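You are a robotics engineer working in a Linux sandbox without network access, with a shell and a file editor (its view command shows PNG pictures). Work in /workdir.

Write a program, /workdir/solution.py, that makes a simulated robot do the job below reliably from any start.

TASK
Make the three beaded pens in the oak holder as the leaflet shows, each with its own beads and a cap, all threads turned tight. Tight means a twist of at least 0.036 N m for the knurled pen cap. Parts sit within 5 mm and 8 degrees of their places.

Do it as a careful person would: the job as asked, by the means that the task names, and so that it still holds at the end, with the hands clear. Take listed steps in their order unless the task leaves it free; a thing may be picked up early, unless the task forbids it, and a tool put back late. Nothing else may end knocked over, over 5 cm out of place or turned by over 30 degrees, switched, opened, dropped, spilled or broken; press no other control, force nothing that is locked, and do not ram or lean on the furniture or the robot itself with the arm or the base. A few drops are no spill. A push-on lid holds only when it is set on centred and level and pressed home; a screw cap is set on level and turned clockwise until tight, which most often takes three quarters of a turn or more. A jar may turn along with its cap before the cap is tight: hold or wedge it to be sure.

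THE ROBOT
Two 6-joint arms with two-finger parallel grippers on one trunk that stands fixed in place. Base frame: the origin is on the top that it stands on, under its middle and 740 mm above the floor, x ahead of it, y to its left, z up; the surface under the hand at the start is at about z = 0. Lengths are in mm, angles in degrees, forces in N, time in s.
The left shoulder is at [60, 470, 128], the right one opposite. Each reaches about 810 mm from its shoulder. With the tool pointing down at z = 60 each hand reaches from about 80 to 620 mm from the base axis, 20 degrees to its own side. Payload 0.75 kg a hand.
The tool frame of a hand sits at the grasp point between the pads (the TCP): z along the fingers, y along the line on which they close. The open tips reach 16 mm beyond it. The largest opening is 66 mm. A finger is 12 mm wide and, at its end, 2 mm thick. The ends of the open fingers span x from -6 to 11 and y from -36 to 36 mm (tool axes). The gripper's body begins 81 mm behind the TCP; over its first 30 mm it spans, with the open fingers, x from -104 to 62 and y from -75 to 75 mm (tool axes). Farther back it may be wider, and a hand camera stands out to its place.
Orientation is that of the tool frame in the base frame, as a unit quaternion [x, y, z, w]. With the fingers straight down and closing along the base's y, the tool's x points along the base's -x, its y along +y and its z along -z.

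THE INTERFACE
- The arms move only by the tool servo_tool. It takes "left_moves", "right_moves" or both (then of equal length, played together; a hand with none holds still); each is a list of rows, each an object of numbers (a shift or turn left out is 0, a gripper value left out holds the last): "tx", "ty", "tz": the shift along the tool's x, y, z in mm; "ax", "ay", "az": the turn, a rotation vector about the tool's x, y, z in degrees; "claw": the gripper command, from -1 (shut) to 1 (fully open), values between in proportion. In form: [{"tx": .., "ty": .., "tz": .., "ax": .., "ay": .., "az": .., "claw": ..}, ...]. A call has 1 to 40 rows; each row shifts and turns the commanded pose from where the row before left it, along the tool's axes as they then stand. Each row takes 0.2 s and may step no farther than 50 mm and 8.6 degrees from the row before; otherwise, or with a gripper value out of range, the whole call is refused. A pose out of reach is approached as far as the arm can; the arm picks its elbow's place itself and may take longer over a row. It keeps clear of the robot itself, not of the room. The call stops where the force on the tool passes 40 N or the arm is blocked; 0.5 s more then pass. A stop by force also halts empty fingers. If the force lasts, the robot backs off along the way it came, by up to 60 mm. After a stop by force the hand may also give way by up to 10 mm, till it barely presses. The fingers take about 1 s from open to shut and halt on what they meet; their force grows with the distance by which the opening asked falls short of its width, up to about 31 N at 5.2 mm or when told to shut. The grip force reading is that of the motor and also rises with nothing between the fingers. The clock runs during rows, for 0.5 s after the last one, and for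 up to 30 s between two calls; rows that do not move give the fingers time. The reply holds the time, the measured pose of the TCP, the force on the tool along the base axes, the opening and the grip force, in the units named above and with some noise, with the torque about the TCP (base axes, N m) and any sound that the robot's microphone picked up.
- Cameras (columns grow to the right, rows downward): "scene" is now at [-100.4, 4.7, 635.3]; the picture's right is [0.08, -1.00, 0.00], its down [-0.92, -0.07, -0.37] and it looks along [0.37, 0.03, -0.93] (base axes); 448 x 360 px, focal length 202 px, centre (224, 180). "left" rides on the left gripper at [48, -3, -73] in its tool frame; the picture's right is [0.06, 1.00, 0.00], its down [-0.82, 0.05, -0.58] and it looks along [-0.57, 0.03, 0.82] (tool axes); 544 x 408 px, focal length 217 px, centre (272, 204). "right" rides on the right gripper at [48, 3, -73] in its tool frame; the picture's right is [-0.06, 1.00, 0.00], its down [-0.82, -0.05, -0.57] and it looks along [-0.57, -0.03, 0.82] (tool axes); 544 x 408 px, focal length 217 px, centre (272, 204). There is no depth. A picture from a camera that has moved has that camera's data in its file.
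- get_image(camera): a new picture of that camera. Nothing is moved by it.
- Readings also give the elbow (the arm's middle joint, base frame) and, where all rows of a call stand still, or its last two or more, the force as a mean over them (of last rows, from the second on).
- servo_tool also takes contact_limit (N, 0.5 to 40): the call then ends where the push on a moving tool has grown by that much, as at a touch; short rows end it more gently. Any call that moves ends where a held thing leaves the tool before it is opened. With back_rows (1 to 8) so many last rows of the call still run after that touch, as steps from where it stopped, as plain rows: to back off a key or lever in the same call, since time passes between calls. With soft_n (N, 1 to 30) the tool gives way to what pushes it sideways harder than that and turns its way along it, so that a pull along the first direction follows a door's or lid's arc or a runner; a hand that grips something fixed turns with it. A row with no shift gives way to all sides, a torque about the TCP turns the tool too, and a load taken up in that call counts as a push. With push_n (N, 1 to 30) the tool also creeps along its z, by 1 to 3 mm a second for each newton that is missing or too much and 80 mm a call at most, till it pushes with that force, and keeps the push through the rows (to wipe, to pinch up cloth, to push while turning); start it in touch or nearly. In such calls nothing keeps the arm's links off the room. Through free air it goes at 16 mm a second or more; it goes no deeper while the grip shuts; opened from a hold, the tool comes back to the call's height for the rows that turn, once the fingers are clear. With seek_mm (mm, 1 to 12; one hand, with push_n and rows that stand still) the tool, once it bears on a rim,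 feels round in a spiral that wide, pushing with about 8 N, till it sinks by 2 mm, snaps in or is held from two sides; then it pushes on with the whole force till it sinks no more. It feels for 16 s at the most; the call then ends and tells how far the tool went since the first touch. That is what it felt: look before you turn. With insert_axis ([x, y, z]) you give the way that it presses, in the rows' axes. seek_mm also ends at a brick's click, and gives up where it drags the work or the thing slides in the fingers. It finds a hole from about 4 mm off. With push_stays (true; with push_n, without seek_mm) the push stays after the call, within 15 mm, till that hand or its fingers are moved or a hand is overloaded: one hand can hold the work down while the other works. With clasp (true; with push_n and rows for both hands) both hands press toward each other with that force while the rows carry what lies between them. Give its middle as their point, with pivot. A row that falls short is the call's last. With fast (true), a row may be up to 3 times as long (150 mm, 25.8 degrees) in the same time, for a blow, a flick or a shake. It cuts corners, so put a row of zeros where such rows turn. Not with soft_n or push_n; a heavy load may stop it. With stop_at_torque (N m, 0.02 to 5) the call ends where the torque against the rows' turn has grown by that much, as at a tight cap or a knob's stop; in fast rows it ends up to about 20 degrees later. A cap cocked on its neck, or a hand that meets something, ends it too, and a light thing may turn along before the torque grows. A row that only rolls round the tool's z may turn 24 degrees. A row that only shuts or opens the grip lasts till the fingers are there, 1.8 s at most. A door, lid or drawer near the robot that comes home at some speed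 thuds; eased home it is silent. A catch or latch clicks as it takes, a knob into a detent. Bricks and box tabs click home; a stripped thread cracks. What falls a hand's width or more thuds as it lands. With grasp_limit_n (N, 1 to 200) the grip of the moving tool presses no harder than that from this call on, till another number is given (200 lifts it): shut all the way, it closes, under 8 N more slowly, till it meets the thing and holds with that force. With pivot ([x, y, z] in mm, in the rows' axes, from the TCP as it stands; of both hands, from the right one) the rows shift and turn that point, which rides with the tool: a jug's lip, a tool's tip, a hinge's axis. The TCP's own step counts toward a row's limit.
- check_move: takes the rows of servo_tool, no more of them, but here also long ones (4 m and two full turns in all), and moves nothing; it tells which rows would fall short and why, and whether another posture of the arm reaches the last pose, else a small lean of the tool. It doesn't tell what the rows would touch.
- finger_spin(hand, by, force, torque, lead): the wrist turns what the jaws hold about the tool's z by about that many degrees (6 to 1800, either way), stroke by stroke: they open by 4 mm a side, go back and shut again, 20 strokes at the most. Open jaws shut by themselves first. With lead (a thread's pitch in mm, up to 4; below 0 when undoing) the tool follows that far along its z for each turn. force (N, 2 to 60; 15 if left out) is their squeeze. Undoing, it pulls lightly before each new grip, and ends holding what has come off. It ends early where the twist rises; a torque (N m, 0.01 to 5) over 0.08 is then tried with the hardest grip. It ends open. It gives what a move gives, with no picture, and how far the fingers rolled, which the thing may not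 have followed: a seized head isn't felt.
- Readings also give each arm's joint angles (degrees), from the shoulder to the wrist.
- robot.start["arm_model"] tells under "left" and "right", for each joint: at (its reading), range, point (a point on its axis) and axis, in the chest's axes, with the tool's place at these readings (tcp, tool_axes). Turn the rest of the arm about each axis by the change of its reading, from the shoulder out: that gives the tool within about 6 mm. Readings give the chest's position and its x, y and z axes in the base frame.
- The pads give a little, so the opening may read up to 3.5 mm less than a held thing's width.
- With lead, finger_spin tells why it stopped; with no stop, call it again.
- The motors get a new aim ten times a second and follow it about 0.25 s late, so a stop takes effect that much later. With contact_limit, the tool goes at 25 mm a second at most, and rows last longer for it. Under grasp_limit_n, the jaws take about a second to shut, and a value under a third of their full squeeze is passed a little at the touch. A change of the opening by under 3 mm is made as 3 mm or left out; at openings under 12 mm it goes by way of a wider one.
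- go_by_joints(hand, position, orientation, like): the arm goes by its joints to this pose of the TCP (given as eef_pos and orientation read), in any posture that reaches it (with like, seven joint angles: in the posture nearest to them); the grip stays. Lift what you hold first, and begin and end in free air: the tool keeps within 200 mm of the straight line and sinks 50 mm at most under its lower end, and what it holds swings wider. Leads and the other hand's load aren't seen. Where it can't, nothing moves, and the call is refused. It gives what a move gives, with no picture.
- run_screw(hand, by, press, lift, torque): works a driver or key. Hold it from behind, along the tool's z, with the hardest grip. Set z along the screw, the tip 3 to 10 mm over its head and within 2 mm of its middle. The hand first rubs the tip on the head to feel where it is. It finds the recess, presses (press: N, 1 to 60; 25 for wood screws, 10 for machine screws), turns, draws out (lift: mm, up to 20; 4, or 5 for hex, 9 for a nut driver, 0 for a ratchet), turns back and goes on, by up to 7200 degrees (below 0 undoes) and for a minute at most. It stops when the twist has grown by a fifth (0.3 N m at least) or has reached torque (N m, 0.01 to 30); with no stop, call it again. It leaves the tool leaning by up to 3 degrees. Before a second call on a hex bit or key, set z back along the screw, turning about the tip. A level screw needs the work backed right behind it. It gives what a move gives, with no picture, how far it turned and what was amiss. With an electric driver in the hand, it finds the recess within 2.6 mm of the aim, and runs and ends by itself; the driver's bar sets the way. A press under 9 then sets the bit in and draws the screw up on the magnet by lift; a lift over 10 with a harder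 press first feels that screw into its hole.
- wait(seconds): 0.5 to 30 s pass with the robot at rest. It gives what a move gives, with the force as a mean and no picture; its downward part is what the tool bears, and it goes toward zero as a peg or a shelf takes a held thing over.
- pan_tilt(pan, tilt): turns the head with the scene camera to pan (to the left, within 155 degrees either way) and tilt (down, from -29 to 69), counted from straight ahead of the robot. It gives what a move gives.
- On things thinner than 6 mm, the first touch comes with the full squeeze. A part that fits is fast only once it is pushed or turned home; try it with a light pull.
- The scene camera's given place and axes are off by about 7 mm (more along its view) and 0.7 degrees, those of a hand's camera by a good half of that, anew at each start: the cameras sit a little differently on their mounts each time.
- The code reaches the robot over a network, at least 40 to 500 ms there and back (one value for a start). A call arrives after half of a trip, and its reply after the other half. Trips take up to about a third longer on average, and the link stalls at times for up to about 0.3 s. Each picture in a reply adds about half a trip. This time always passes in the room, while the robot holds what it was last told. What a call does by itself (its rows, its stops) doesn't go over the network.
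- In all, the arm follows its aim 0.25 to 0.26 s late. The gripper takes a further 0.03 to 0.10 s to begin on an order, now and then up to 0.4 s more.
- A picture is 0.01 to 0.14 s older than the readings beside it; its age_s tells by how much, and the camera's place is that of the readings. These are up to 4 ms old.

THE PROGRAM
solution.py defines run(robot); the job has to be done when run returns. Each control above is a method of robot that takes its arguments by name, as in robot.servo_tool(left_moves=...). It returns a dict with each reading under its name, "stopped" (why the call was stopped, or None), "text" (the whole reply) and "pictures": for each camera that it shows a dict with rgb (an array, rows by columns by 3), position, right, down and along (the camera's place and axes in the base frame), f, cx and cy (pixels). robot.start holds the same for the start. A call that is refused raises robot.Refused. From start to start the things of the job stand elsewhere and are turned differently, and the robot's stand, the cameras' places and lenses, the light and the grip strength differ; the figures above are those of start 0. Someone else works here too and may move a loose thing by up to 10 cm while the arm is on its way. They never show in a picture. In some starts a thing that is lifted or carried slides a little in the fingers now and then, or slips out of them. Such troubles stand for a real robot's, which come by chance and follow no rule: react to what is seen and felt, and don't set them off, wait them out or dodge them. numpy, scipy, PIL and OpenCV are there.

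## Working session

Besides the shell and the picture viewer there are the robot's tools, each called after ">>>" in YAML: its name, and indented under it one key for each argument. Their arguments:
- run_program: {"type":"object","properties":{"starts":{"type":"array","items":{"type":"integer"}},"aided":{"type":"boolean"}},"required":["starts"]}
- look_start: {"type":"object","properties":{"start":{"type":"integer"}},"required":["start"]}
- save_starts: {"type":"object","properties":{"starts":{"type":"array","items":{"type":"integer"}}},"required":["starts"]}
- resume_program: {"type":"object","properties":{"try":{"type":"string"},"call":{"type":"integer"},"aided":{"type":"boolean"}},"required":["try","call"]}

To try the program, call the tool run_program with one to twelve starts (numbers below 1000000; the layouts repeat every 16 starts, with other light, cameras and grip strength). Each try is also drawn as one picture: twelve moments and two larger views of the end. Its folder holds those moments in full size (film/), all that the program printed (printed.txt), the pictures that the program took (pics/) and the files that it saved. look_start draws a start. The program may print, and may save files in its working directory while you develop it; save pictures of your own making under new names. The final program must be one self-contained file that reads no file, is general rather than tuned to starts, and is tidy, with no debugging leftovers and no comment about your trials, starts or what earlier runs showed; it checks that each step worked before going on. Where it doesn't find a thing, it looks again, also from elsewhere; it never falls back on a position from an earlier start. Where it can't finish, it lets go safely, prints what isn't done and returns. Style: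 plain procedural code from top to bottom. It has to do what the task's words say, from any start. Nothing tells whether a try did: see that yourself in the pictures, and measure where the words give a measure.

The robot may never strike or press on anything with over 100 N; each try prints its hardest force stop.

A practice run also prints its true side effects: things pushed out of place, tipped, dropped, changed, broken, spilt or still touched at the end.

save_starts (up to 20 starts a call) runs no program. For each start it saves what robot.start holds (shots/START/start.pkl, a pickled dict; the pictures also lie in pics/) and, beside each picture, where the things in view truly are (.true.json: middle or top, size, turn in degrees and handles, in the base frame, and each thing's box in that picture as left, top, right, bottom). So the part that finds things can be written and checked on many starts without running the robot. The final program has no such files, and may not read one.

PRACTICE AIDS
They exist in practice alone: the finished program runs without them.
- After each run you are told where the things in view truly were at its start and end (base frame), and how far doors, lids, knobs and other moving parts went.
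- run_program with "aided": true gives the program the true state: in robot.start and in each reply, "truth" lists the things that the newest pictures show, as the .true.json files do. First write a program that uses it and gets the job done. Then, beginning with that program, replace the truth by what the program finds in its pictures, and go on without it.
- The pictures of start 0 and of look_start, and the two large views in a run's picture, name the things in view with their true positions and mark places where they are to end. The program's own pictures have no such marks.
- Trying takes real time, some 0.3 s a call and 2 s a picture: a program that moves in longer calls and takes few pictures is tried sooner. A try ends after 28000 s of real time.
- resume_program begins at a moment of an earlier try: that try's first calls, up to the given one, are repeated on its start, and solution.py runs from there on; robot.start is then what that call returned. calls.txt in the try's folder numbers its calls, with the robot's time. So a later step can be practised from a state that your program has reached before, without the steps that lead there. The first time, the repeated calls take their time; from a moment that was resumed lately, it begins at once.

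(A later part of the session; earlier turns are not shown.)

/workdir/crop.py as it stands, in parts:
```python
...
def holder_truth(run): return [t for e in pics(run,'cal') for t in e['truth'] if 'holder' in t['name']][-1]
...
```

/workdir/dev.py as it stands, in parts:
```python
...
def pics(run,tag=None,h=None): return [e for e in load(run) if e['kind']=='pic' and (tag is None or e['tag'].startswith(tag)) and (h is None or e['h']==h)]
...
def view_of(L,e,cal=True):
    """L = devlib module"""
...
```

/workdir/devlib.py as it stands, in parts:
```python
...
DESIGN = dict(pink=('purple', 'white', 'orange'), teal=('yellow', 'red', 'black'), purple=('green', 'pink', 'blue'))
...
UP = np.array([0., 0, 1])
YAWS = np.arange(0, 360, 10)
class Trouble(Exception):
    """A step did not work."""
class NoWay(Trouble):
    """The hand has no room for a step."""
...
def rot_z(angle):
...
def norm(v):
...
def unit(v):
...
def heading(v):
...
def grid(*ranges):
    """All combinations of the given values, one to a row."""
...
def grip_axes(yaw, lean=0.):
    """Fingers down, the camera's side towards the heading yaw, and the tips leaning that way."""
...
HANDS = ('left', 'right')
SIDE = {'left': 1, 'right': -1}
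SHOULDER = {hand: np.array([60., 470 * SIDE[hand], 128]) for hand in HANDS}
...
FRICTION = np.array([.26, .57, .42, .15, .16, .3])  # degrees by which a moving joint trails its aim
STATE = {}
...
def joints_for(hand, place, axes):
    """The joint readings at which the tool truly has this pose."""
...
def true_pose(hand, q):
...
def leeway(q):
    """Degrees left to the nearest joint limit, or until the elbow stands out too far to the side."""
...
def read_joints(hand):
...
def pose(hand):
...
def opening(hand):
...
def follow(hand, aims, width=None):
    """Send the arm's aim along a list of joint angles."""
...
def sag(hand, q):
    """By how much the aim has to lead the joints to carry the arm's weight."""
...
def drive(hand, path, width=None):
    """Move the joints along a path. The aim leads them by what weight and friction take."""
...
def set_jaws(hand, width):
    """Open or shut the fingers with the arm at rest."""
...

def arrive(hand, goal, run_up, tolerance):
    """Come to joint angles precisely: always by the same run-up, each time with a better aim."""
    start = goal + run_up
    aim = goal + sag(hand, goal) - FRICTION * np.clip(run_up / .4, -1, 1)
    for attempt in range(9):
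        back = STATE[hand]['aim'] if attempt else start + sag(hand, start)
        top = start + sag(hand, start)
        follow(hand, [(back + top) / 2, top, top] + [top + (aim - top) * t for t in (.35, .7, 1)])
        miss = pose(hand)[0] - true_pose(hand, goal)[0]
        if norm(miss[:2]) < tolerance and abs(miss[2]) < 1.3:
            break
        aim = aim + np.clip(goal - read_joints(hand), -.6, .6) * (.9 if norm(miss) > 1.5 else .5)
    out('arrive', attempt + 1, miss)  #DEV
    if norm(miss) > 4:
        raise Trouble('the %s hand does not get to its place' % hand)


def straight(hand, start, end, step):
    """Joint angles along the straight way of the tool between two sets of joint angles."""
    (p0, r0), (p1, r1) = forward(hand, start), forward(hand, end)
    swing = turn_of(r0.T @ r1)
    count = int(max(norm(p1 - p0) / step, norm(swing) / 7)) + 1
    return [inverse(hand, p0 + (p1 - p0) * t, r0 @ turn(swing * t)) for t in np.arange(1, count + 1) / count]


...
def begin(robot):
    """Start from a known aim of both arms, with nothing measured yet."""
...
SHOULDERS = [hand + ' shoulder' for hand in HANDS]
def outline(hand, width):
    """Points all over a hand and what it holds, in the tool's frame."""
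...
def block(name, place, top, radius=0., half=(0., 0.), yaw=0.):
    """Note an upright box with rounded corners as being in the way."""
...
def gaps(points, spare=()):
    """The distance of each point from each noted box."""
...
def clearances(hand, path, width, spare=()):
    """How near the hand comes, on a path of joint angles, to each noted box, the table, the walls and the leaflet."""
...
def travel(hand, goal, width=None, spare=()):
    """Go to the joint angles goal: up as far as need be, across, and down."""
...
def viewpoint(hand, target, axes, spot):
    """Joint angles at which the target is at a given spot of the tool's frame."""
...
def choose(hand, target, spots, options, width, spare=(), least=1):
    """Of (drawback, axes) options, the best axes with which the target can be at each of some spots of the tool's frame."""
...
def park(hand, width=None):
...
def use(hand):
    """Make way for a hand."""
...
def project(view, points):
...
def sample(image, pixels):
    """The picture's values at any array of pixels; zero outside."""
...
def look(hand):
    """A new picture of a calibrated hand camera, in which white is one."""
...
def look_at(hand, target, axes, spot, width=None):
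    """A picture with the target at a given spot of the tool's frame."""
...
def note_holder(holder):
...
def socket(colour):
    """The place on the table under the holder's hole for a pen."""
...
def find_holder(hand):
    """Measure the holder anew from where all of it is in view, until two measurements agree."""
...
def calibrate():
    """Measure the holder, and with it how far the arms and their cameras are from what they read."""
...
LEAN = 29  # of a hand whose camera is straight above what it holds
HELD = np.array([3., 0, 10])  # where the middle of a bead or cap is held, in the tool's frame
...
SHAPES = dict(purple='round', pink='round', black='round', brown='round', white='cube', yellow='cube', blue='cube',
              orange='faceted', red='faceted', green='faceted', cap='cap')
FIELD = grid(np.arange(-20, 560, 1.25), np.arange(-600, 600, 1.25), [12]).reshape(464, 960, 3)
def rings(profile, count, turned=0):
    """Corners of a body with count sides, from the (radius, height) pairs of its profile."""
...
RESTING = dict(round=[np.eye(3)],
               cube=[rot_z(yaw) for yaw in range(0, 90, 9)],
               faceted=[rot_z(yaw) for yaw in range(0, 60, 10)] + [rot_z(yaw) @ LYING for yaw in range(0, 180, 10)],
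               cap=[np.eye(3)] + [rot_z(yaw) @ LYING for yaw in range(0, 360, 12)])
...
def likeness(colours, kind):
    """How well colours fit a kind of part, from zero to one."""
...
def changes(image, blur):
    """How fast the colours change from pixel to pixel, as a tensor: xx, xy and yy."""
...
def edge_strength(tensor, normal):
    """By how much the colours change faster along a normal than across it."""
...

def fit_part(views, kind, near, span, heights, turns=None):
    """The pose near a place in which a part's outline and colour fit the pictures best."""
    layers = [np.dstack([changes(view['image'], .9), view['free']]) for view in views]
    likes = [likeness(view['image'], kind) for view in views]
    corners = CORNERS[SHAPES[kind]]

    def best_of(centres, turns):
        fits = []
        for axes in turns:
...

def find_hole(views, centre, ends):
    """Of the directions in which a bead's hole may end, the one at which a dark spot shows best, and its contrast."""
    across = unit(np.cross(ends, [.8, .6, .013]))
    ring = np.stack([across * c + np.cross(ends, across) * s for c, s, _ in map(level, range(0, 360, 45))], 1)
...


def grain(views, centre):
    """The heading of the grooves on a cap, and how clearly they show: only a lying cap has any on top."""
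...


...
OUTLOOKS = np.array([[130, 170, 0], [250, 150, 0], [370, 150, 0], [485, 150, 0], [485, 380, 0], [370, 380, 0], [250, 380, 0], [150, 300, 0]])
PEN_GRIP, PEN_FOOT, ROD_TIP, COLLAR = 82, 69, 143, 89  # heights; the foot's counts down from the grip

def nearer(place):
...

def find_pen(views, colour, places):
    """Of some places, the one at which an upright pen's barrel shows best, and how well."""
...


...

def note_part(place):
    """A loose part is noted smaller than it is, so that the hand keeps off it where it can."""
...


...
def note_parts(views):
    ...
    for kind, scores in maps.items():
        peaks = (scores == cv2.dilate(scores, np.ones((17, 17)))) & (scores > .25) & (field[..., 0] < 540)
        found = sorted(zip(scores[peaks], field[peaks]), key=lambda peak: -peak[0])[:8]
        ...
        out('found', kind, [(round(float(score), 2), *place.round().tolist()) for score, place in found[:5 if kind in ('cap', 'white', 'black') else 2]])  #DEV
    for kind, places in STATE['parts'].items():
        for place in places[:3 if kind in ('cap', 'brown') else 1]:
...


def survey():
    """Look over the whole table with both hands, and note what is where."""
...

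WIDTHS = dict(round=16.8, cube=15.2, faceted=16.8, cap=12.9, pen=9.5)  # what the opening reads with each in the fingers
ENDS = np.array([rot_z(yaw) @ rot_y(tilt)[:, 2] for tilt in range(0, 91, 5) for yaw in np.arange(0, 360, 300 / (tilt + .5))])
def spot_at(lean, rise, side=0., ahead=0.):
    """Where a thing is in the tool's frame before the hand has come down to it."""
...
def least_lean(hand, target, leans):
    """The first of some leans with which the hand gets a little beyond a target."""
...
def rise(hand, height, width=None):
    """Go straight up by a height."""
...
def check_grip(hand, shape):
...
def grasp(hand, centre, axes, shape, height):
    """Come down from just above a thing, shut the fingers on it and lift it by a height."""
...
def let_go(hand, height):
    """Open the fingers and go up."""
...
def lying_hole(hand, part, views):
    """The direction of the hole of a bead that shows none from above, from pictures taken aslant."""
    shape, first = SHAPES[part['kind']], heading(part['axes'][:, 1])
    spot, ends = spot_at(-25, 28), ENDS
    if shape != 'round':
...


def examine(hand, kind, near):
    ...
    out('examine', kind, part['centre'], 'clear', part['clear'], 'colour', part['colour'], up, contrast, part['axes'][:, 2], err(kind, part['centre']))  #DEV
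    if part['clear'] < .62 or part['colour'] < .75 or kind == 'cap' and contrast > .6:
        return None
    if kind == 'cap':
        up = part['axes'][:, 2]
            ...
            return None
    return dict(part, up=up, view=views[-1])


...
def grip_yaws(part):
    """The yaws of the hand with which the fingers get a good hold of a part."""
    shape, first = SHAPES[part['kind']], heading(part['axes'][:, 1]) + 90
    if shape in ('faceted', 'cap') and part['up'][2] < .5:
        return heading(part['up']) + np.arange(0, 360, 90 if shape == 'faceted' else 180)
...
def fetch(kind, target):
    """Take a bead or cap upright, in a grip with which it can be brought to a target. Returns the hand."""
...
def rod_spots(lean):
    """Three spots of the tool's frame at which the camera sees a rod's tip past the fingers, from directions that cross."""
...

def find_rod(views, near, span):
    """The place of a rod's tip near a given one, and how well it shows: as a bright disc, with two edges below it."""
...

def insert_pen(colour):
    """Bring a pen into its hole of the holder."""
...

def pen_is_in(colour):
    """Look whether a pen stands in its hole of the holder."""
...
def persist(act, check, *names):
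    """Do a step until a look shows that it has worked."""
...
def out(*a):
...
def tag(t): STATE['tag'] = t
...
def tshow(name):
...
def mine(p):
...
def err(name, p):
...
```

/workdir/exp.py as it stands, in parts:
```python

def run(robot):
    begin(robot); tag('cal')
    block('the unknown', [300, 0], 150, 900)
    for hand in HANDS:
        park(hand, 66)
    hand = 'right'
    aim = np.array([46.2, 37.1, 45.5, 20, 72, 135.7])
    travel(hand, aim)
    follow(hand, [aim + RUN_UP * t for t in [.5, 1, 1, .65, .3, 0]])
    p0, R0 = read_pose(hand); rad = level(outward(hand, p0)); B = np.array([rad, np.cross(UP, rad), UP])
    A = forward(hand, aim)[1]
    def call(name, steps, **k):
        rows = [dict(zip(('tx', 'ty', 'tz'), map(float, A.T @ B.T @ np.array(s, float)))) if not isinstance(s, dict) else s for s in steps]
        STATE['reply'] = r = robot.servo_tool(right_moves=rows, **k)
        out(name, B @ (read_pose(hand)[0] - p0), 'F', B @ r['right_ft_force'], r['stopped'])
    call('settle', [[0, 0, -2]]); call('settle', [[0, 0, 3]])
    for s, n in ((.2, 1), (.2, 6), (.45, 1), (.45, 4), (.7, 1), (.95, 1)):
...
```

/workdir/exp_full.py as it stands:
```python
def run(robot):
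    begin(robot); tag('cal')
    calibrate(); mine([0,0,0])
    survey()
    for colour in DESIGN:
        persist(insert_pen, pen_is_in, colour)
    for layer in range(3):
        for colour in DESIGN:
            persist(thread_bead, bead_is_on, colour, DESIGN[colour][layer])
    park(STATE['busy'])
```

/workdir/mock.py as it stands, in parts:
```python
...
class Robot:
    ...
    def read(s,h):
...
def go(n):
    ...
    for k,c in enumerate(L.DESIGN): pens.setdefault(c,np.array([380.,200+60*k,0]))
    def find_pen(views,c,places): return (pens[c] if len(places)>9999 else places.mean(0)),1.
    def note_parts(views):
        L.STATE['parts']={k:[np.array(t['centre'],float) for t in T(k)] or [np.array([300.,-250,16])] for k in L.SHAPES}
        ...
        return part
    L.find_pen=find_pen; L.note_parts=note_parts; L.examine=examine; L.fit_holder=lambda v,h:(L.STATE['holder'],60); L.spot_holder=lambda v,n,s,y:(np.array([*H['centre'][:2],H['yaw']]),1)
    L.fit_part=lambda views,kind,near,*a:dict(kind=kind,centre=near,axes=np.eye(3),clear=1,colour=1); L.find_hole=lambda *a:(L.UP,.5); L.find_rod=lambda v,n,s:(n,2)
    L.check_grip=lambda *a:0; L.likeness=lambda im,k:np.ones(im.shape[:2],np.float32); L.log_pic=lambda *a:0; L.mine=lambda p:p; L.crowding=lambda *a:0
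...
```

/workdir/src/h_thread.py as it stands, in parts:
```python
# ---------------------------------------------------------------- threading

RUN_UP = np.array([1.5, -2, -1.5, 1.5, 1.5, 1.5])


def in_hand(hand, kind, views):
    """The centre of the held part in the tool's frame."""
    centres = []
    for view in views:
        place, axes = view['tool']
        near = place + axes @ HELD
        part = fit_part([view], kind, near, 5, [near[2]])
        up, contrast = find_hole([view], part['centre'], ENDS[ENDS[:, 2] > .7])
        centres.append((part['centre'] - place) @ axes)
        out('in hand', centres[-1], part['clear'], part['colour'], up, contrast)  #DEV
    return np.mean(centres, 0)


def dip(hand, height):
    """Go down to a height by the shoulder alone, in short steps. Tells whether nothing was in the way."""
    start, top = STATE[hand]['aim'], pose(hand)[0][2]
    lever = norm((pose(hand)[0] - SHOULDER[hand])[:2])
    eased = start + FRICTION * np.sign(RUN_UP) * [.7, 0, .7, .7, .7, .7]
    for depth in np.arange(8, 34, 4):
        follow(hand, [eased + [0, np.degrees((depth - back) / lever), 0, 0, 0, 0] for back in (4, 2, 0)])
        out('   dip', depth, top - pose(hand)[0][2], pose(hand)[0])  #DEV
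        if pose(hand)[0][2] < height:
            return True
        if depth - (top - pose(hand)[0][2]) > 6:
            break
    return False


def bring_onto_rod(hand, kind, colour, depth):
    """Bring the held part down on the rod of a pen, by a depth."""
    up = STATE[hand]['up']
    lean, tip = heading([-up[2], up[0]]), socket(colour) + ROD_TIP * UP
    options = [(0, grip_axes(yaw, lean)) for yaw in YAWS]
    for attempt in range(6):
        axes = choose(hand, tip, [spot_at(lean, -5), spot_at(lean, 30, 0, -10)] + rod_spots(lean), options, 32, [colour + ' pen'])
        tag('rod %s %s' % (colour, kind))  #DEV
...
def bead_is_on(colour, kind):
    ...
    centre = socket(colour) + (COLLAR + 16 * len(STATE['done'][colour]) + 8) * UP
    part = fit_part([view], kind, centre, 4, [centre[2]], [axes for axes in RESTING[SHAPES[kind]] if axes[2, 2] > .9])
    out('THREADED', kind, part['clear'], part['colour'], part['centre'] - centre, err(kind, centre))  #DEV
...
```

View /workdir/tmp/a.png

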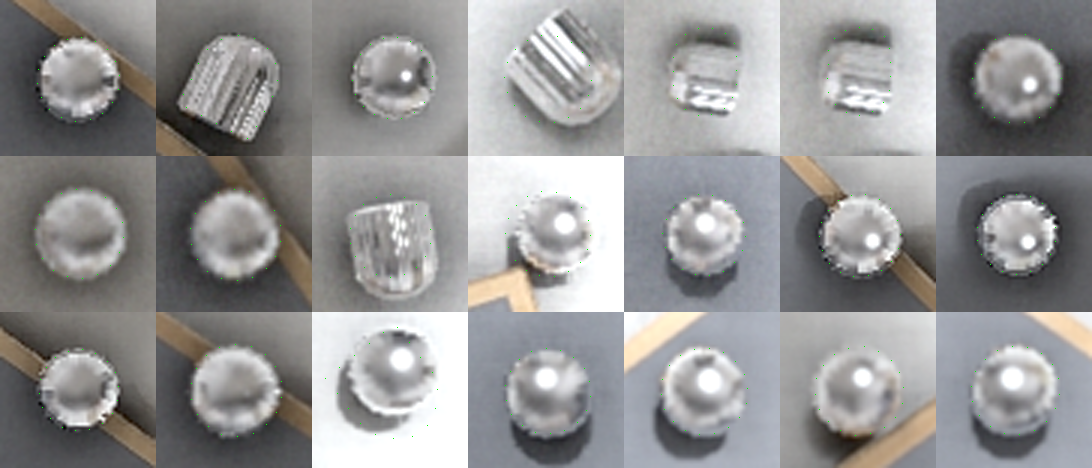

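```bash
cd /workdir; grep -h " grip " runs/026_*/out.txt | grep -v hover | awk '{print $3,$4}' | sort | tr '\n' ';'; echo; grep -h "found white\|found cap" runs/026_*/out.txt | cut -c1-200; python - <<'EOF'
import re
def sub(f,a,b,n=1):
    s=open(f).read(); assert a in s,(f,a); open(f,'w').write(s.replace(a,b,n))
def cut(f,a,b,new):
    s=open(f).read(); i=s.index(a); j=s.index(b,i) if b else len(s); open(f,'w').write(s[:i]+new+s[j:])
open('ed.py','w').write('''def sub(f,a,b,n=1):
    f='src/'+f+'.py'; s=open(f).read(); assert a in s,(f,a); open(f,'w').write(s.replace(a,b,n))
def cut(f,a,b,new):
    f='src/'+f+'.py'; s=open(f).read(); i=s.index(a); j=s.index(b,i+1) if b else len(s); open(f,'w').write(s[:i]+new+s[j:])
''')
EOF
python - <<'EOF'
from ed import *
cut('d_parts','def grain',None,'')
cut('a_arm','def arrive','def straight','''def arrive(hand, goal, run_up, tolerance, rounds=1):
    """Come to joint angles precisely: always by the same run-up, with an aim that leads by what the joints trailed in the mean."""
    top = goal + run_up + sag(hand, goal + run_up)
    aim, leads = goal + sag(hand, goal) - FRICTION * np.clip(run_up / .4, -1, 1), []
    for count in range(1, 17):
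        back = STATE[hand]['aim'] if leads else top
        follow(hand, [(back + top) / 2, top, top] + [top + (aim - top) * t for t in (.35, .7, 1)])
        leads.append(aim - read_joints(hand))
        aim, miss = goal + np.mean(leads[-8:], 0), pose(hand)[0] - true_pose(hand, goal)[0]
        if count >= rounds and norm(miss[:2]) < tolerance * (1 + count / 10) and abs(miss[2]) < 1 + count / 2:
            out('arrive', count, miss)  #DEV
            return aim
    raise Trouble('the %s hand does not get to its place' % hand)


''')
sub('a_arm',"    raise Trouble('the %s hand does not get to its place' % hand)","    out('arrive', count, miss)  #DEV\n    if norm(miss) > 4:\n        raise Trouble('the %s hand does not get to its place' % hand)\n    return aim")
sub('a_arm',"            out('arrive', count, miss)  #DEV\n            return aim\n","            break\n")
sub('f_pick',"heading(part['axes'][:, 1]) + 90\n","heading(part['axes'][:, 1])\n")
sub('f_pick',"faceted=16.8","faceted=16.4")
sub('f_pick',"    return dict(part, up=up, view=views[-1])","    return dict(part, centre=np.r_[part['centre'][:2], np.clip(part['centre'][2], 8, 16)], up=up, view=views[-1])")
cut('e_survey','def find_pen','def note_part(','''def barrel_shows(views, colour, places):
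    """How well the barrel of an upright pen shows at each of some places on the table."""
    total, seen = np.zeros((2, len(places)))
    for view in views:
        toward = unit((view['place'] - places) * [1, 1, 0])[:, None]
        barrel, across = places[:, None] + 3 * toward + np.arange(51, 70, 6)[:, None] * UP, 12 * np.cross(UP, toward)
        like, free = likeness(view['image'], colour), sample(view['free'], project(view, barrel))
        middle, left, right = (sample(like, project(view, barrel + side * across)) for side in (0, 1, -1))
        total, seen = total + ((middle - left - right) * free).mean(1), seen + free.mean(1)
    return total / (seen + .3)


def peaks(scores, field, spacing, least):
    """The places of a field with the highest scores near them, the best first."""
    found = (scores == cv2.dilate(scores, np.ones((spacing, spacing)))) & (scores > least) & (field[..., 0] < 540)
    out('   peaks', [(round(float(s), 2), *p[:2].round().tolist()) for s, p in sorted(zip(scores[found], field[found]), key=lambda x: -x[0])[:5]])  #DEV
    return [place for place in field[found][np.argsort(-scores[found])[:8]] if gaps(place[None], SHOULDERS).min() > -2]


def note_pens(views):
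    """Note where the pens may stand that are not yet in the holder, and the block that they stand in."""
    STATE['pens'], field = {}, FIELD[::2, ::2] * [1, 1, 0]
    for colour in DESIGN:
        if colour not in STATE['done']:
            scores = barrel_shows(views, colour, field.reshape(-1, 3)).reshape(field.shape[:2])
            out('pen', colour)  #DEV
            STATE['pens'][colour] = peaks(cv2.GaussianBlur(scores, (0, 0), 1), field, 21, .25)
            STATE['blocks'].pop(colour + ' pen', None)
            for place in STATE['pens'][colour][:1]:
                out('  ', err(colour + ' pen', place))  #DEV
                block(colour + ' pen', place, 151, 10)
    row = sorted((places[0] for places in STATE['pens'].values() if places), key=lambda place: place[1])
    if len(row) == len(DESIGN):
        block('pen block', (row[0] + row[-1]) / 2, 46, 5, (90, 15), heading(row[-1] - row[0]))


''')
cut('e_survey',"        peaks = (scores == cv2","    for kind, places in STATE['parts'].items():","        out('found', kind)  #DEV\n        STATE['parts'][kind] = peaks(scores, field, 17, .25)\n")
EOF
python build.py dev exp_full.py; cat > t13.py <<'EOF'
import devlib as L, sys
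from dev import *
from crop import mine, holder_truth
L.out=lambda *a:0
for run in sys.argv[1:]:
    P=[e for e in pics(run,'survey')][:16]; H=holder_truth(run); V=[view_of(L,e) for e in P]
    field=L.FIELD[::2,::2]*[1,1,0]
    for c in L.DESIGN:
        s=cv2.GaussianBlur(L.barrel_shows(V,c,field.reshape(-1,3)).reshape(field.shape[:2]),(0,0),1)
        f=(s==cv2.dilate(s,np.ones((21,21))))&(s>.1); o=np.argsort(-s[f])[:3]
        t=[t for e in P for t in e['truth'] if t['name']==c+' pen blank'][0]; p=mine(P[-1],H,t['centre'])
        print(run,c,[(round(float(a),2),(b-p)[:2].round().tolist()) for a,b in zip(s[f][o],field[f][o])])
    R=[e for e in pics(run,'pen ')]
    for k in range(0,len(R)-2,3):
        if not R[k]['tag']==R[k+2]['tag']: continue
        V=[view_of(L,e) for e in R[k:k+3]]; c=R[k]['tag'].split()[1]
        tips=[v['tool'][0]+v['tool'][1]@s for v,s in zip(V,L.rod_spots(L.heading([-V[0]['tool'][1][2,2],V[0]['tool'][1][2,0]])))]
        tip,sc=L.find_rod(V,np.mean(tips,0),7); print('   close',c,round(sc,2),[L.barrel_shows(V,cc,tip[None]*[1,1,0]).round(2) for cc in L.DESIGN])
        if k>12: break
EOF
python t13.py 026_start0 026_start13; python t13.py 021_start1 021_start3 021_start5 021_start6 021_start7 021_start15 020_start8 020_start12
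```

```text
cube 15.1;cube 15.1;cube 15.1;cube 15.2;cube 15.2;cube 15.2;cube 15.3;cube 15.3;cube 15.3;faceted 18.4;faceted 18.4;faceted 18.4;faceted 18.5;faceted 18.5;faceted 18.5;pen 9.4;pen 9.5;pen 9.7;pen 9.7;pen 9.7;pen 9.9;round 16.7;round 16.7;round 16.7;round 16.8;round 16.8;round 16.8;round 16.9;
 190.9 found white [(0.79, 395.0, -212.0, 12.0), (0.67, 82.0, 214.0, 12.0), (0.48, 198.0, -51.0, 57.0), (0.43, 228.0, 402.0, 12.0), (0.39, 498.0, 0.0, 12.0)]
 190.9 found cap [(0.9, 395.0, -212.0, 12.0), (0.7, 82.0, 214.0, 12.0), (0.69, 230.0, 396.0, 12.0), (0.64, 224.0, 330.0, 12.0), (0.49, 198.0, -51.0, 57.0)]
 173.3 found white [(0.65, 492.0, -326.0, 12.0), (0.63, 162.0, 362.0, 12.0), (0.47, 211.0, 205.0, 12.0), (0.38, 239.0, 289.0, 12.0), (0.33, 379.0, 379.0, 12.0)]
 173.3 found cap [(0.72, 211.0, 204.0, 12.0), (0.65, 161.0, 368.0, 12.0), (0.65, 492.0, -326.0, 12.0), (0.64, 241.0, 289.0, 12.0), (0.61, 495.0, -341.0, 12.0)]
 314.6 found white [(0.64, 492.0, -326.0, 12.0), (0.6, 161.0, 364.0, 12.0), (0.42, 290.0, 89.0, 57.0), (0.38, 210.0, 204.0, 12.0), (0.36, 240.0, 289.0, 12.0)]
 314.6 found cap [(0.64, 492.0, -326.0, 12.0), (0.64, 241.0, 288.0, 12.0), (0.6, 161.0, 364.0, 12.0), (0.6, 495.0, -341.0, 12.0), (0.57, 211.0, 204.0, 12.0)]
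 402.8 found white [(0.65, 492.0, -328.0, 12.0), (0.64, 162.0, 364.0, 12.0), (0.49, 211.0, 205.0, 12.0), (0.45, 240.0, 289.0, 12.0), (0.34, 379.0, 379.0, 12.0)]
 402.8 found cap [(0.69, 211.0, 205.0, 12.0), (0.68, 241.0, 289.0, 12.0), (0.65, 492.0, -328.0, 12.0), (0.65, 162.0, 364.0, 12.0), (0.58, 495.0, -341.0, 12.0)]
026_start0 pink [(0.81, [0.0, -1.0]), (0.18, [-77.0, -403.0]), (0.14, [-55.0, 354.0])]
026_start0 teal [(0.79, [0.0, -0.0]), (0.47, [-32.0, 207.0]), (0.34, [135.0, -455.0])]
026_start0 purple [(0.89, [-1.0, -1.0]), (0.29, [-41.0, 292.0]), (0.25, [136.0, -421.0])]
   close pink 1.8 [array([0.9]), array([0.]), array([0.])]
   close pink 2.01 [array([0.]), array([0.]), array([0.])]
   close teal 2.03 [array([0.]), array([0.88]), array([0.])]
   close teal 2.35 [array([0.]), array([0.4]), array([0.])]
   close purple 2.01 [array([0.]), array([0.]), array([0.91])]
   close purple 1.63 [array([0.03]), array([0.]), array([0.13])]
026_start13 pink [(0.9, [-1.0, 1.0]), (0.46, [-46.0, 351.0]), (0.19, [-98.0, 301.0])]
026_start13 teal [(0.66, [-2.0, 1.0]), (0.33, [-19.0, 214.0]), (0.33, [-74.0, 174.0])]
026_start13 purple [(0.91, [0.0, 1.0]), (0.43, [-32.0, 296.0]), (0.23, [-100.0, 266.0])]
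   close pink 1.59 [array([0.9]), array([0.]), array([0.])]
   close pink 2.11 [array([0.04]), array([0.]), array([0.])]
   close teal 0.65 [array([0.]), array([0.]), array([0.])]
   close teal 0.66 [array([0.]), array([0.]), array([0.])]
   close teal 2.11 [array([0.]), array([0.81]), array([0.])]
   close teal 1.91 [array([0.]), array([0.28]), array([0.])]
021_start1 pink [(0.81, [-3.0, -1.0]), (0.31, [-76.0, 384.0]), (0.21, [-116.0, 314.0])]
021_start1 teal [(0.75, [-2.0, 0.0]), (0.5, [-104.0, 225.0]), (0.26, [-49.0, 223.0])]
021_start1 purple [(0.89, [-2.0, -1.0]), (0.31, [-57.0, 307.0]), (0.24, [125.0, -321.0])]
021_start3 pink [(0.84, [-3.0, -1.0]), (0.28, [-103.0, 279.0]), (0.26, [-48.0, 324.0])]
021_start3 teal [(0.73, [-3.0, -0.0]), (0.51, [-73.0, 197.0]), (0.46, [-13.0, 187.0])]
021_start3 purple [(0.85, [-2.0, -0.0]), (0.43, [-112.0, 240.0]), (0.29, [-35.0, 277.0])]
021_start5 pink [(0.87, [-1.0, 0.0]), (0.53, [-84.0, 373.0]), (0.28, [-161.0, -305.0])]
021_start5 teal [(0.83, [-0.0, 0.0]), (0.46, [-40.0, 210.0]), (0.37, [-143.0, 193.0])]
021_start5 purple [(0.9, [1.0, 0.0]), (0.51, [-52.0, 295.0]), (0.27, [-119.0, 255.0])]
021_start6 pink [(0.8, [-3.0, -1.0]), (0.5, [-45.0, 346.0]), (0.25, [-123.0, 404.0])]
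021_start6 teal [(0.73, [-3.0, -1.0]), (0.44, [-80.0, 181.0]), (0.41, [-20.0, 219.0])]
021_start6 purple [(0.87, [-3.0, -4.0]), (0.58, [-35.0, 296.0]), (0.29, [-55.0, 251.0])]
021_start7 pink [(0.68, [-6.0, -2.0]), (0.52, [-66.0, 383.0]), (0.22, [-266.0, -322.0])]
021_start7 teal [(0.65, [-5.0, -2.0]), (0.41, [-47.0, 253.0]), (0.4, [-150.0, 228.0])]
021_start7 purple [(0.72, [-5.0, -2.0]), (0.54, [-58.0, 333.0]), (0.2, [7.0, -352.0])]
021_start15 pink [(0.83, [5.0, 3.0]), (0.25, [-145.0, -357.0]), (0.23, [-145.0, -307.0])]
021_start15 teal [(0.66, [4.0, 1.0]), (0.48, [-11.0, 211.0]), (0.34, [-113.0, 211.0])]
021_start15 purple [(0.82, [5.0, 1.0]), (0.32, [-20.0, 271.0]), (0.2, [-90.0, 271.0])]
020_start8 pink [(0.78, [4.0, 1.0]), (0.24, [-96.0, 306.0]), (0.18, [6.0, -342.0])]
020_start8 teal [(0.7, [5.0, -2.0]), (0.34, [-52.0, 166.0]), (0.33, [-22.0, 206.0])]
020_start8 purple [(0.82, [3.0, -2.0]), (0.29, [-32.0, -687.0]), (0.26, [-30.0, 266.0])]
020_start12 pink [(0.86, [1.0, 1.0]), (0.31, [-72.0, 304.0]), (0.18, [-69.0, -456.0])]
020_start12 teal [(0.48, [-1.0, 1.0]), (0.4, [-54.0, 209.0]), (0.34, [-46.0, 164.0])]
020_start12 purple [(0.8, [-1.0, -1.0]), (0.32, [-26.0, 241.0]), (0.23, [-91.0, 266.0])]
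```

```bash
cd /workdir; python - <<'EOF'
from ed import *
sub('e_survey','''    """How well the barrel of an upright pen shows at each of some places on the table."""''','''    """How well the barrel of an upright pen shows at each of some places."""''')
sub('e_survey',"np.arange(51, 70, 6)[:, None] * UP","np.arange(-9, 10, 6)[:, None] * UP")
cut('e_survey','def note_pens','def note_part(','''def note_pens(views):
    """Note where the pens may stand that are not yet in the holder, and the block that they stand in."""
    STATE['pens'], field = {}, FIELD[::2, ::2] + 48 * UP
    for colour in DESIGN:
        if colour not in STATE['done']:
            STATE['blocks'].pop(colour + ' pen', None)
            scores = barrel_shows(views, colour, field.reshape(-1, 3)).reshape(field.shape[:2])
            out('pen', colour)  #DEV
            STATE['pens'][colour] = [place * [1, 1, 0] for place in peaks(cv2.GaussianBlur(scores, (0, 0), 1), field, 21, .3)]
            for place in STATE['pens'][colour][:1]:
                out('  ', err(colour + ' pen', place))  #DEV
                block(colour + ' pen', place, 151, 10)
    row = sorted((places[0] for places in STATE['pens'].values() if places), key=lambda place: place[1])
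    if len(row) == len(DESIGN):
        block('pen block', (row[0] + row[-1]) / 2, 46, 5, (90, 15), heading(row[-1] - row[0]))


''')
cut('g_pens','def find_rod','def insert_pen','''def rod_views(hand, tip, axes, lean, width=None):
    return [look_at(hand, tip, axes, spot, width) for spot in rod_spots(lean)]


def find_rod(views, near, span, bare=20):
    """The place of a rod's tip near a given one, and how well it shows: as a bright disc, with two edges where it is bare."""
    layers = [np.dstack([changes(view['image'], .7), cv2.GaussianBlur(np.log(view['image'].min(2) + .2), (0, 0), .7)]) for view in views]
    ring, shaft = rings([(1, 0)], 12), -np.linspace(.2, 1, 9)[:, None] * bare * UP
    for step, count, heights in ((.4, span / .4, [-3, -1.5, 0, 1.5, 3]), (.1, 4, [-.8, -.4, 0, .4, .8])):
        steps = np.arange(-count, count + .1) * step
        tips = near + grid(steps, steps, heights)
        scores = np.zeros((3, len(tips)))
        for view, layer in zip(views, layers):
            def around(offsets):
                return sample(layer, project(view, tips)[:, None] + project(view, near + offsets) - project(view, near))

            def strength(offsets, normals):
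                return np.sqrt(edge_strength(around(offsets), unit(project(view, near + normals) - project(view, near))).clip(0, .16) / .1)

            across = unit(np.cross(UP, near - view['place']))
            scores[0] += np.sqrt(strength(shaft + 1.5 * across, across) * strength(shaft - 1.5 * across, across)).mean(1)
            scores[1] += strength(1.6 * ring, ring).mean(1)
            scores[2] += np.tanh(around(1.1 * ring)[..., 3].mean(1) - around(2.4 * ring)[..., 3].mean(1))
        best = scores.sum(0).argmax()
        near = tips[best]
    out('   rod terms', scores[:, best] / len(views))  #DEV
    return near, scores[:, best].sum() / len(views)


def fetch_pen(colour):
    """Draw a pen out of its block. Returns the hand and its lean."""
    name = colour + ' pen'
    while STATE['pens'][colour]:
        near = STATE['pens'][colour].pop(0)
        hand = use(nearer(near))
        lean = least_lean(hand, socket(colour) + 170 * UP, (12, 20, 29))
        spots = [HELD] + [spot + spot_at(lean, PEN_HALF) - HELD for spot in rod_spots(lean)]
        axes = choose(hand, near + PEN_GRIP * UP, spots, [(0, grip_axes(yaw, lean)) for yaw in YAWS], 32, [name])
        tag('pen ' + colour)  #DEV
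        views = rod_views(hand, near + (PEN_GRIP + PEN_HALF) * UP, axes, lean, 32)
        tip, score = find_rod(views, near + (PEN_GRIP + PEN_HALF) * UP, 7)
        centre = tip - PEN_HALF * UP
        out('look at pen', colour, tip - near, score, barrel_shows(views, colour, centre[None] - 22 * UP), err(name, centre))  #DEV
        if score > 1.2 and barrel_shows(views, colour, centre[None] - 22 * UP)[0] > .3:
            travel(hand, viewpoint(hand, centre, axes, spot_at(lean, 88)), 32)
            del STATE['blocks'][name]
            drive(hand, straight(hand, read_joints(hand), viewpoint(hand, centre, axes, spot_at(lean, 20)), 20))
            grasp(hand, centre, axes, 'pen', 60)
            STATE[hand]['load'] = HELD + np.linspace(-PEN_HALF, 30, 6)[:, None] * STATE[hand]['up']
            return hand, lean
    raise Trouble('the %s pen was not found' % colour)


''')
sub('g_pens','PEN_FOOT','PEN_HALF')
cut('g_pens','def pen_is_in',None,'''def inspect(colour):
    """Pictures of the top of a pen in the holder."""
    hand, tip = use(STATE['busy'] or nearer(socket(colour))), socket(colour) + ROD_TIP * UP
    return rod_views(hand, tip, choose(hand, tip, rod_spots(LEAN), [(0, grip_axes(yaw, LEAN)) for yaw in YAWS], 32), LEAN, 32)


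def pen_is_in(colour):
    """Look whether a pen stands in its hole of the holder."""
    tag('pen in ' + colour)  #DEV
    tip, score = find_rod(inspect(colour), socket(colour) + ROD_TIP * UP, 7)
    out('PEN IN', colour, tip - socket(colour), score)  #DEV
    if score < 1.2:
        return False
    STATE['done'][colour] = []
    note_holder(STATE['holder'])
    return True


''')
sub('e_survey',"PEN_GRIP, PEN_FOOT, ROD_TIP, COLLAR = 82, 69, 143, 89  # heights; the foot's counts down from the grip","PEN_GRIP, PEN_HALF = 82, 69  # the height of the middle of a pen in its block, and half its length\nROD_TIP, COLLAR = 143, 89  # heights on a pen in the holder")
sub('d_parts',"def fit_part(","def upright(kind):\n    return [axes for axes in RESTING[SHAPES[kind]] if axes[2, 2] > .9]\n\n\ndef fit_part(")
sub('f_pick',"[axes for axes in RESTING[SHAPES[kind]] if axes[2, 2] > .9])","upright(kind))")
sub('f_pick',"""    if part['clear'] < .62 or part['colour'] < .75 or kind == 'cap' and contrast > .6:
        return None
""","""    if not fits(part):
        return None
    if kind in LOOK_ALIKE:
        rival = fit_part(views, LOOK_ALIKE[kind], near, 8, near[2] + np.array([-4, 0, 4]))
        out('rival', rival['clear'], rival['colour'])  #DEV
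        if rival['clear'] > part['clear'] + .05:
            return None
""")
sub('f_pick',"ENDS = ","LOOK_ALIKE = dict(white='cap', cap='white')\nENDS = ")
sub('d_parts',"def find_hole(","def fits(part):\n    return part['clear'] > .62 and part['colour'] > .75\n\n\ndef find_hole(")
open('src/h_thread.py','w').write('''# ---------------------------------------------------------------- threading

RUN_UP = np.array([1.5, -2, -1.5, 1.5, 1.5, 1.5])
HOVER = 7  # how far over a rod's tip a part is lined up


def in_hand(kind, views):
    """The centre of the held part in the tool's frame, where it lies midway between the fingers."""
    centres = []
    for view in views:
        place, axes = view['tool']
        near = place + axes @ HELD
        part = fit_part([view], kind, near, 6, [near[2]], [rot_z(heading(axes[:, 1]))])
        centres.append((part['centre'] - place) @ axes)
        out('   in hand', centres[-1], part['clear'], part['colour'])  #DEV
    return np.median(centres, 0) * [1, 0, 1]


def on_rod(views, colour, kind, layer):
    """The pose that fits a part best at a layer on the rod of a pen."""
    centre = socket(colour) + (COLLAR + 9 + 16 * layer) * UP
    return fit_part(views, kind, centre, 4, [centre[2]], upright(kind))


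def rod_tip(views, colour):
    """The place of the tip of a pen in the holder, or None. Where little of the rod is bare, the top bead tells where to look."""
    beads = STATE['done'][colour]
    if len(beads) < len(DESIGN[colour]):
        tip, score = find_rod(views, socket(colour) + ROD_TIP * UP, 5)
        out('rod', tip - socket(colour), score)  #DEV
        return tip if score > 1.1 else None
    bead = on_rod(views, colour, beads[-1], len(beads) - 1)
    tip, score = find_rod(views, np.r_[bead['centre'][:2], ROD_TIP], .8, 4)
    out('top bead', bead['centre'] - socket(colour), bead['clear'], bead['colour'], 'rod', tip - socket(colour), score, err(colour + ' pen', tip))  #DEV
    return tip if fits(bead) else None


def dip(hand, goal, depth):
    """Come precisely to joint angles, then go down by the shoulder alone, in short steps, by a depth or till the hand stalls."""
    eased = arrive(hand, goal, RUN_UP, .4, 4) + FRICTION * np.sign(RUN_UP) * [.7, 0, .7, .7, .7, .7]
    top = true_pose(hand, goal)[0]
    lever = norm((top - SHOULDER[hand])[:2])
    for asked in np.arange(8, depth + 12, 4):
        follow(hand, [eased + [0, np.degrees((asked - back) / lever), 0, 0, 0, 0] for back in (4, 2, 0)])
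        sunk = top[2] - pose(hand)[0][2]
        out('   dip', asked, sunk, pose(hand)[0] - top)  #DEV
        if sunk > depth or asked - sunk > 6:
            break
    return sunk


def bring_onto_rod(hand, kind, colour):
    """Bring the held part onto the rod of a pen. A cap goes on by only 3 mm, so its rim is first set on the tip to feel that height."""
    up = STATE[hand]['up']
    lean, rim = heading([-up[2], up[0]]), -np.inf
    options = [(0, grip_axes(yaw, lean)) for yaw in YAWS]
    for attempt in range(12):
        tip = socket(colour) + ROD_TIP * UP
        axes = choose(hand, tip, [spot_at(lean, -5), spot_at(lean, 30, 0, -10)] + rod_spots(lean), options, 32, [colour + ' pen'])
        tag('rod %s %s' % (colour, kind))  #DEV
        views = rod_views(hand, tip, axes, lean)
        check_grip(hand, SHAPES[kind])
        tip = rod_tip(views, colour)
        if tip is None:
            find_holder(hand)
            continue
        aside = 4.5 * (kind == 'cap' and (attempt % 4 == 0 or rim < 0))
        sunk = dip(hand, viewpoint(hand, tip + (HOVER + 8) * UP, axes, in_hand(kind, views) + [0, aside, 0]), HOVER + 9)
        height = pose(hand)[0][2]
        rim = max(rim, height)
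        out('peck', kind, 'yaw', heading(axes[:, 0]), 'lean', lean, 'aside', aside, 'sunk', sunk, 'height', height, 'below rim', rim - height)  #DEV
        tag('peck ' + kind); look(hand); out('     truth', tshow(colour + ' pen'), err(kind, pose(hand)[0] + pose(hand)[1] @ HELD))  #DEV
        if 2 < rim - height < 4.5 if kind == 'cap' else sunk > HOVER + 9:
            return
        rise(hand, 16)
    raise Trouble('the %s part does not go onto the rod' % kind)


def put_on(colour, kind):
    """Put a bead or a cap on the rod of a pen."""
    hand = fetch(kind, socket(colour) + 165 * UP)
    bring_onto_rod(hand, kind, colour)
    let_go(hand, 28)


def is_on(colour, kind):
    """Look whether a bead or a cap is the top one on the rod of a pen."""
    tag('is on ' + kind)  #DEV
    part = on_rod(inspect(colour), colour, kind, len(STATE['done'][colour]))
    out('THREADED', kind, part['clear'], part['colour'], part['centre'] - socket(colour), err(kind, part['centre']))  #DEV
    if fits(part):
        STATE['done'][colour].append(kind)
    return fits(part)


''')
open('src/i_caps.py','w').write('''# ---------------------------------------------------------------- tightening the caps

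CAP_HEIGHT, BARREL_HEIGHT = 147, 67  # where the two hands take hold of a pen in the holder
CAP_GRIP = np.array([2., 0, 11.5])  # where the middle of a cap is turned, in the tool's frame
THREAD = 1080  # degrees from set on to tight


def note_hand(hand, q):
    """Note a hand as being in the way of the other one."""
    place, axes = true_pose(hand, q)
    for k, point in enumerate(place + outline(hand, 10)[::2] @ axes.T):
        block(('hand', k), point, point[2], 10)


def unnote_hand():
    STATE['blocks'] = {name: box for name, box in STATE['blocks'].items() if name[0] != 'hand'}


def plan_hold(hand, colour):
    """Joint angles on the way on which a hand reaches for a pen's barrel from the side, its camera low and facing the beads."""
    barrel, spots = socket(colour) + BARREL_HEIGHT * UP, [HELD + [0, 0, back] for back in (50, 30, 12, 0)]
    options = [(abs(lean + 67) / 4, grip_axes(yaw, lean)) for yaw in YAWS for lean in (-60, -67, -74)]
    axes = choose(hand, barrel, spots, options, 32, [colour + ' pen'])
    return [viewpoint(hand, barrel, axes, spot) for spot in spots]


def plan_stroke(hand, colour):
    """The hand's axes along the clockwise stroke about a cap that is longest, up to 100 degrees, and most upright."""
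    plans = []
    for lean in (0, 8, -8, 15, -15, 22, -22, 29, -29):
        turns = [grip_axes(-yaw, lean) for yaw in YAWS]
        postures = [viewpoint(hand, socket(colour) + CAP_HEIGHT * UP, axes, CAP_GRIP) for axes in turns]
        slack = np.array([min(leeway(q), clearances(hand, [q], 32, [colour + ' pen']).min() - 3) for q in postures])
        for first, count in grid(range(len(YAWS)), range(5, 12)).astype(int):
            stroke = np.arange(first, first + count) % len(YAWS)
            if slack[stroke].min() > 4:
                plans.append((5 * count - abs(lean) + 2 * min(slack[stroke].min(), 14), -len(plans), [turns[k] for k in stroke]))
    if not plans:
        raise NoWay('the %s hand has no room to turn the cap of the %s pen' % (hand, colour))
    return max(plans)[2]


def plan_hands(colour):
    """Which hand turns a cap and by what stroke, and which holds the pen and by what way."""
    for hand, other in (HANDS, HANDS[::-1])[::SIDE[nearer(socket(colour))]]:
        try:
            way = plan_hold(other, colour)
            note_hand(other, way[-1])
            return hand, plan_stroke(hand, colour), other, way
        except NoWay:
            continue
        finally:
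            unnote_hand()
    raise NoWay('the two hands have no room at the %s pen' % colour)


def find_cap(hand, colour):
    """The place of the middle of the cap on a pen."""
    tip = socket(colour) + ROD_TIP * UP
    axes = choose(hand, tip, rod_spots(LEAN), [(0, grip_axes(yaw, LEAN)) for yaw in YAWS], 32)
    tag('find cap')  #DEV
    cap = on_rod(rod_views(hand, tip, axes, LEAN, 32), colour, 'cap', len(DESIGN[colour]))
    out('cap', cap['centre'] - socket(colour), cap['clear'], cap['colour'], err('cap', cap['centre']))  #DEV
    if not fits(cap):
        raise Trouble('the cap of the %s pen is not there' % colour)
    return np.r_[cap['centre'][:2], CAP_HEIGHT]


def turn_cap(hand, stroke, other, colour):
    """Turn a cap stroke by stroke, till the pen turns along in the other hand."""
    cap, angle = find_cap(hand, colour), 10 * (len(stroke) - 1)
    way = [viewpoint(hand, cap, axes, CAP_GRIP) for axes in stroke]
    above = viewpoint(hand, cap + 14 * UP, stroke[0], CAP_GRIP)
    travel(hand, viewpoint(hand, cap + 25 * UP, stroke[0], CAP_GRIP), 32)
    for turned in range(angle, THREAD + 4 * angle, angle):
        arrive(hand, way[0], above - way[0] + [.4, 0, 0, 0, 0, 0], 1.2)
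        set_jaws(hand, 0)
        check_grip(hand, 'cap')
        check_grip(other, 'pen')
        tag('stroke %s %d' % (colour, turned)); look(other)  #DEV
        place, axes = pose(hand)
        drive(hand, [viewpoint(hand, cap, axes, (cap - place) @ pose(hand)[1] * [1, 0, 1]) for axes in stroke[1:]])
        out('stroke', turned, 'spot', (cap - place) @ axes, (cap - pose(hand)[0]) @ pose(hand)[1], opening(hand), opening(other), [t[1:] for t in tshow(colour + ' pen') + tshow('cap') + tshow('holder') if norm(mine(t[1])[:2] - cap[:2]) < 9 or 'holder' in t[0]], STATE['reply'][hand + '_torque'][2], STATE['reply'][other + '_torque'][2])  #DEV
        set_jaws(hand, 32)
        drive(hand, way[-2::-1])


def tighten(colour):
    """Hold a pen's barrel with one hand, and turn its cap tight with the other."""
    find_holder(use(STATE['busy'] or nearer(socket(colour))))
    hand, stroke, other, way = plan_hands(colour)
    out('plan', hand, 'lean', heading([-stroke[0][2, 2], stroke[0][2, 0]]), 'yaw', heading(stroke[0][:, 0]), len(stroke), other, way[-1])  #DEV
    travel(use(other), way[0], 32)
    drive(other, way[1:3])
    arrive(other, way[-1], way[2] - way[-1] + [.4, 0, 0, 0, 0, 0], .8)
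    try:
        set_jaws(other, 0)
        check_grip(other, 'pen')
        note_hand(other, way[-1])
        turn_cap(hand, stroke, other, colour)
    finally:
        let_go(hand, 30)
        park(hand)
        unnote_hand()
        set_jaws(other, 32)
        drive(other, way[2::-1])


''')
open('exp.py','w').write('''

def run(robot):
    begin(robot); tag('cal')
    calibrate(); mine([0,0,0])
    survey()
    for colour in DESIGN:
        persist(insert_pen, pen_is_in, colour)
    for layer in range(3):
        for colour in DESIGN:
            persist(put_on, is_on, colour, DESIGN[colour][layer])
    for colour in DESIGN:
        persist(put_on, is_on, colour, 'cap')
        tighten(colour)
    park(STATE['busy'])
''')
s=open('mock.py').read()
s=s.replace("    def find_pen(views,c,places): return (pens[c] if len(places)>9999 else places.mean(0)),1.\n","    def barrel_shows(views,c,places): return np.exp(-L.norm(places[:,:2]-pens[c][:2])/20)\n    dips=[]\n    def dip(hand,goal,depth,orig=L.dip):\n        dips.append(1); s=orig(hand,goal,depth); h=L.pose(hand)[0][2]\n        if L.STATE.get('tag')=='rod '+L.STATE['tag'].split()[1]+' cap':\n            L.drive(hand,[L.joints_for(hand,L.true_pose(hand,goal)[0]-(7+3*(len(dips)%2))*L.UP,L.true_pose(hand,goal)[1])]*3)\n        return s\n    L.dip=dip\n")
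s=s.replace("L.find_pen=find_pen","L.barrel_shows=barrel_shows").replace("lambda v,n,s:(n,2)","lambda v,n,*a:(n,2)")
open('mock.py','w').write(s)
EOF
python build.py dev exp.py; time SHOW=plan,tight,TROUBLE python mock.py 0 2>&1 | tail -20
```

```text
no red part was found
TROUBLE no red part was found
plan right lean 0.0 yaw -80.0 11 left [  39.7    40.98   82.     74.99   69.95 -118.33]
plan right lean 0.0 yaw -50.0 11 left [  52.78   23.49  115.79  118.37   39.26 -141.43]
plan right lean 0.0 yaw -10.0 11 left [  83.27   20.65  121.16 -125.73   38.46  146.95]
0 time 1192 {'pink': 4, 'teal': 4, 'purple': 4}
real	0m8.893s
user	0m8.958s
sys	0m0.223s
```

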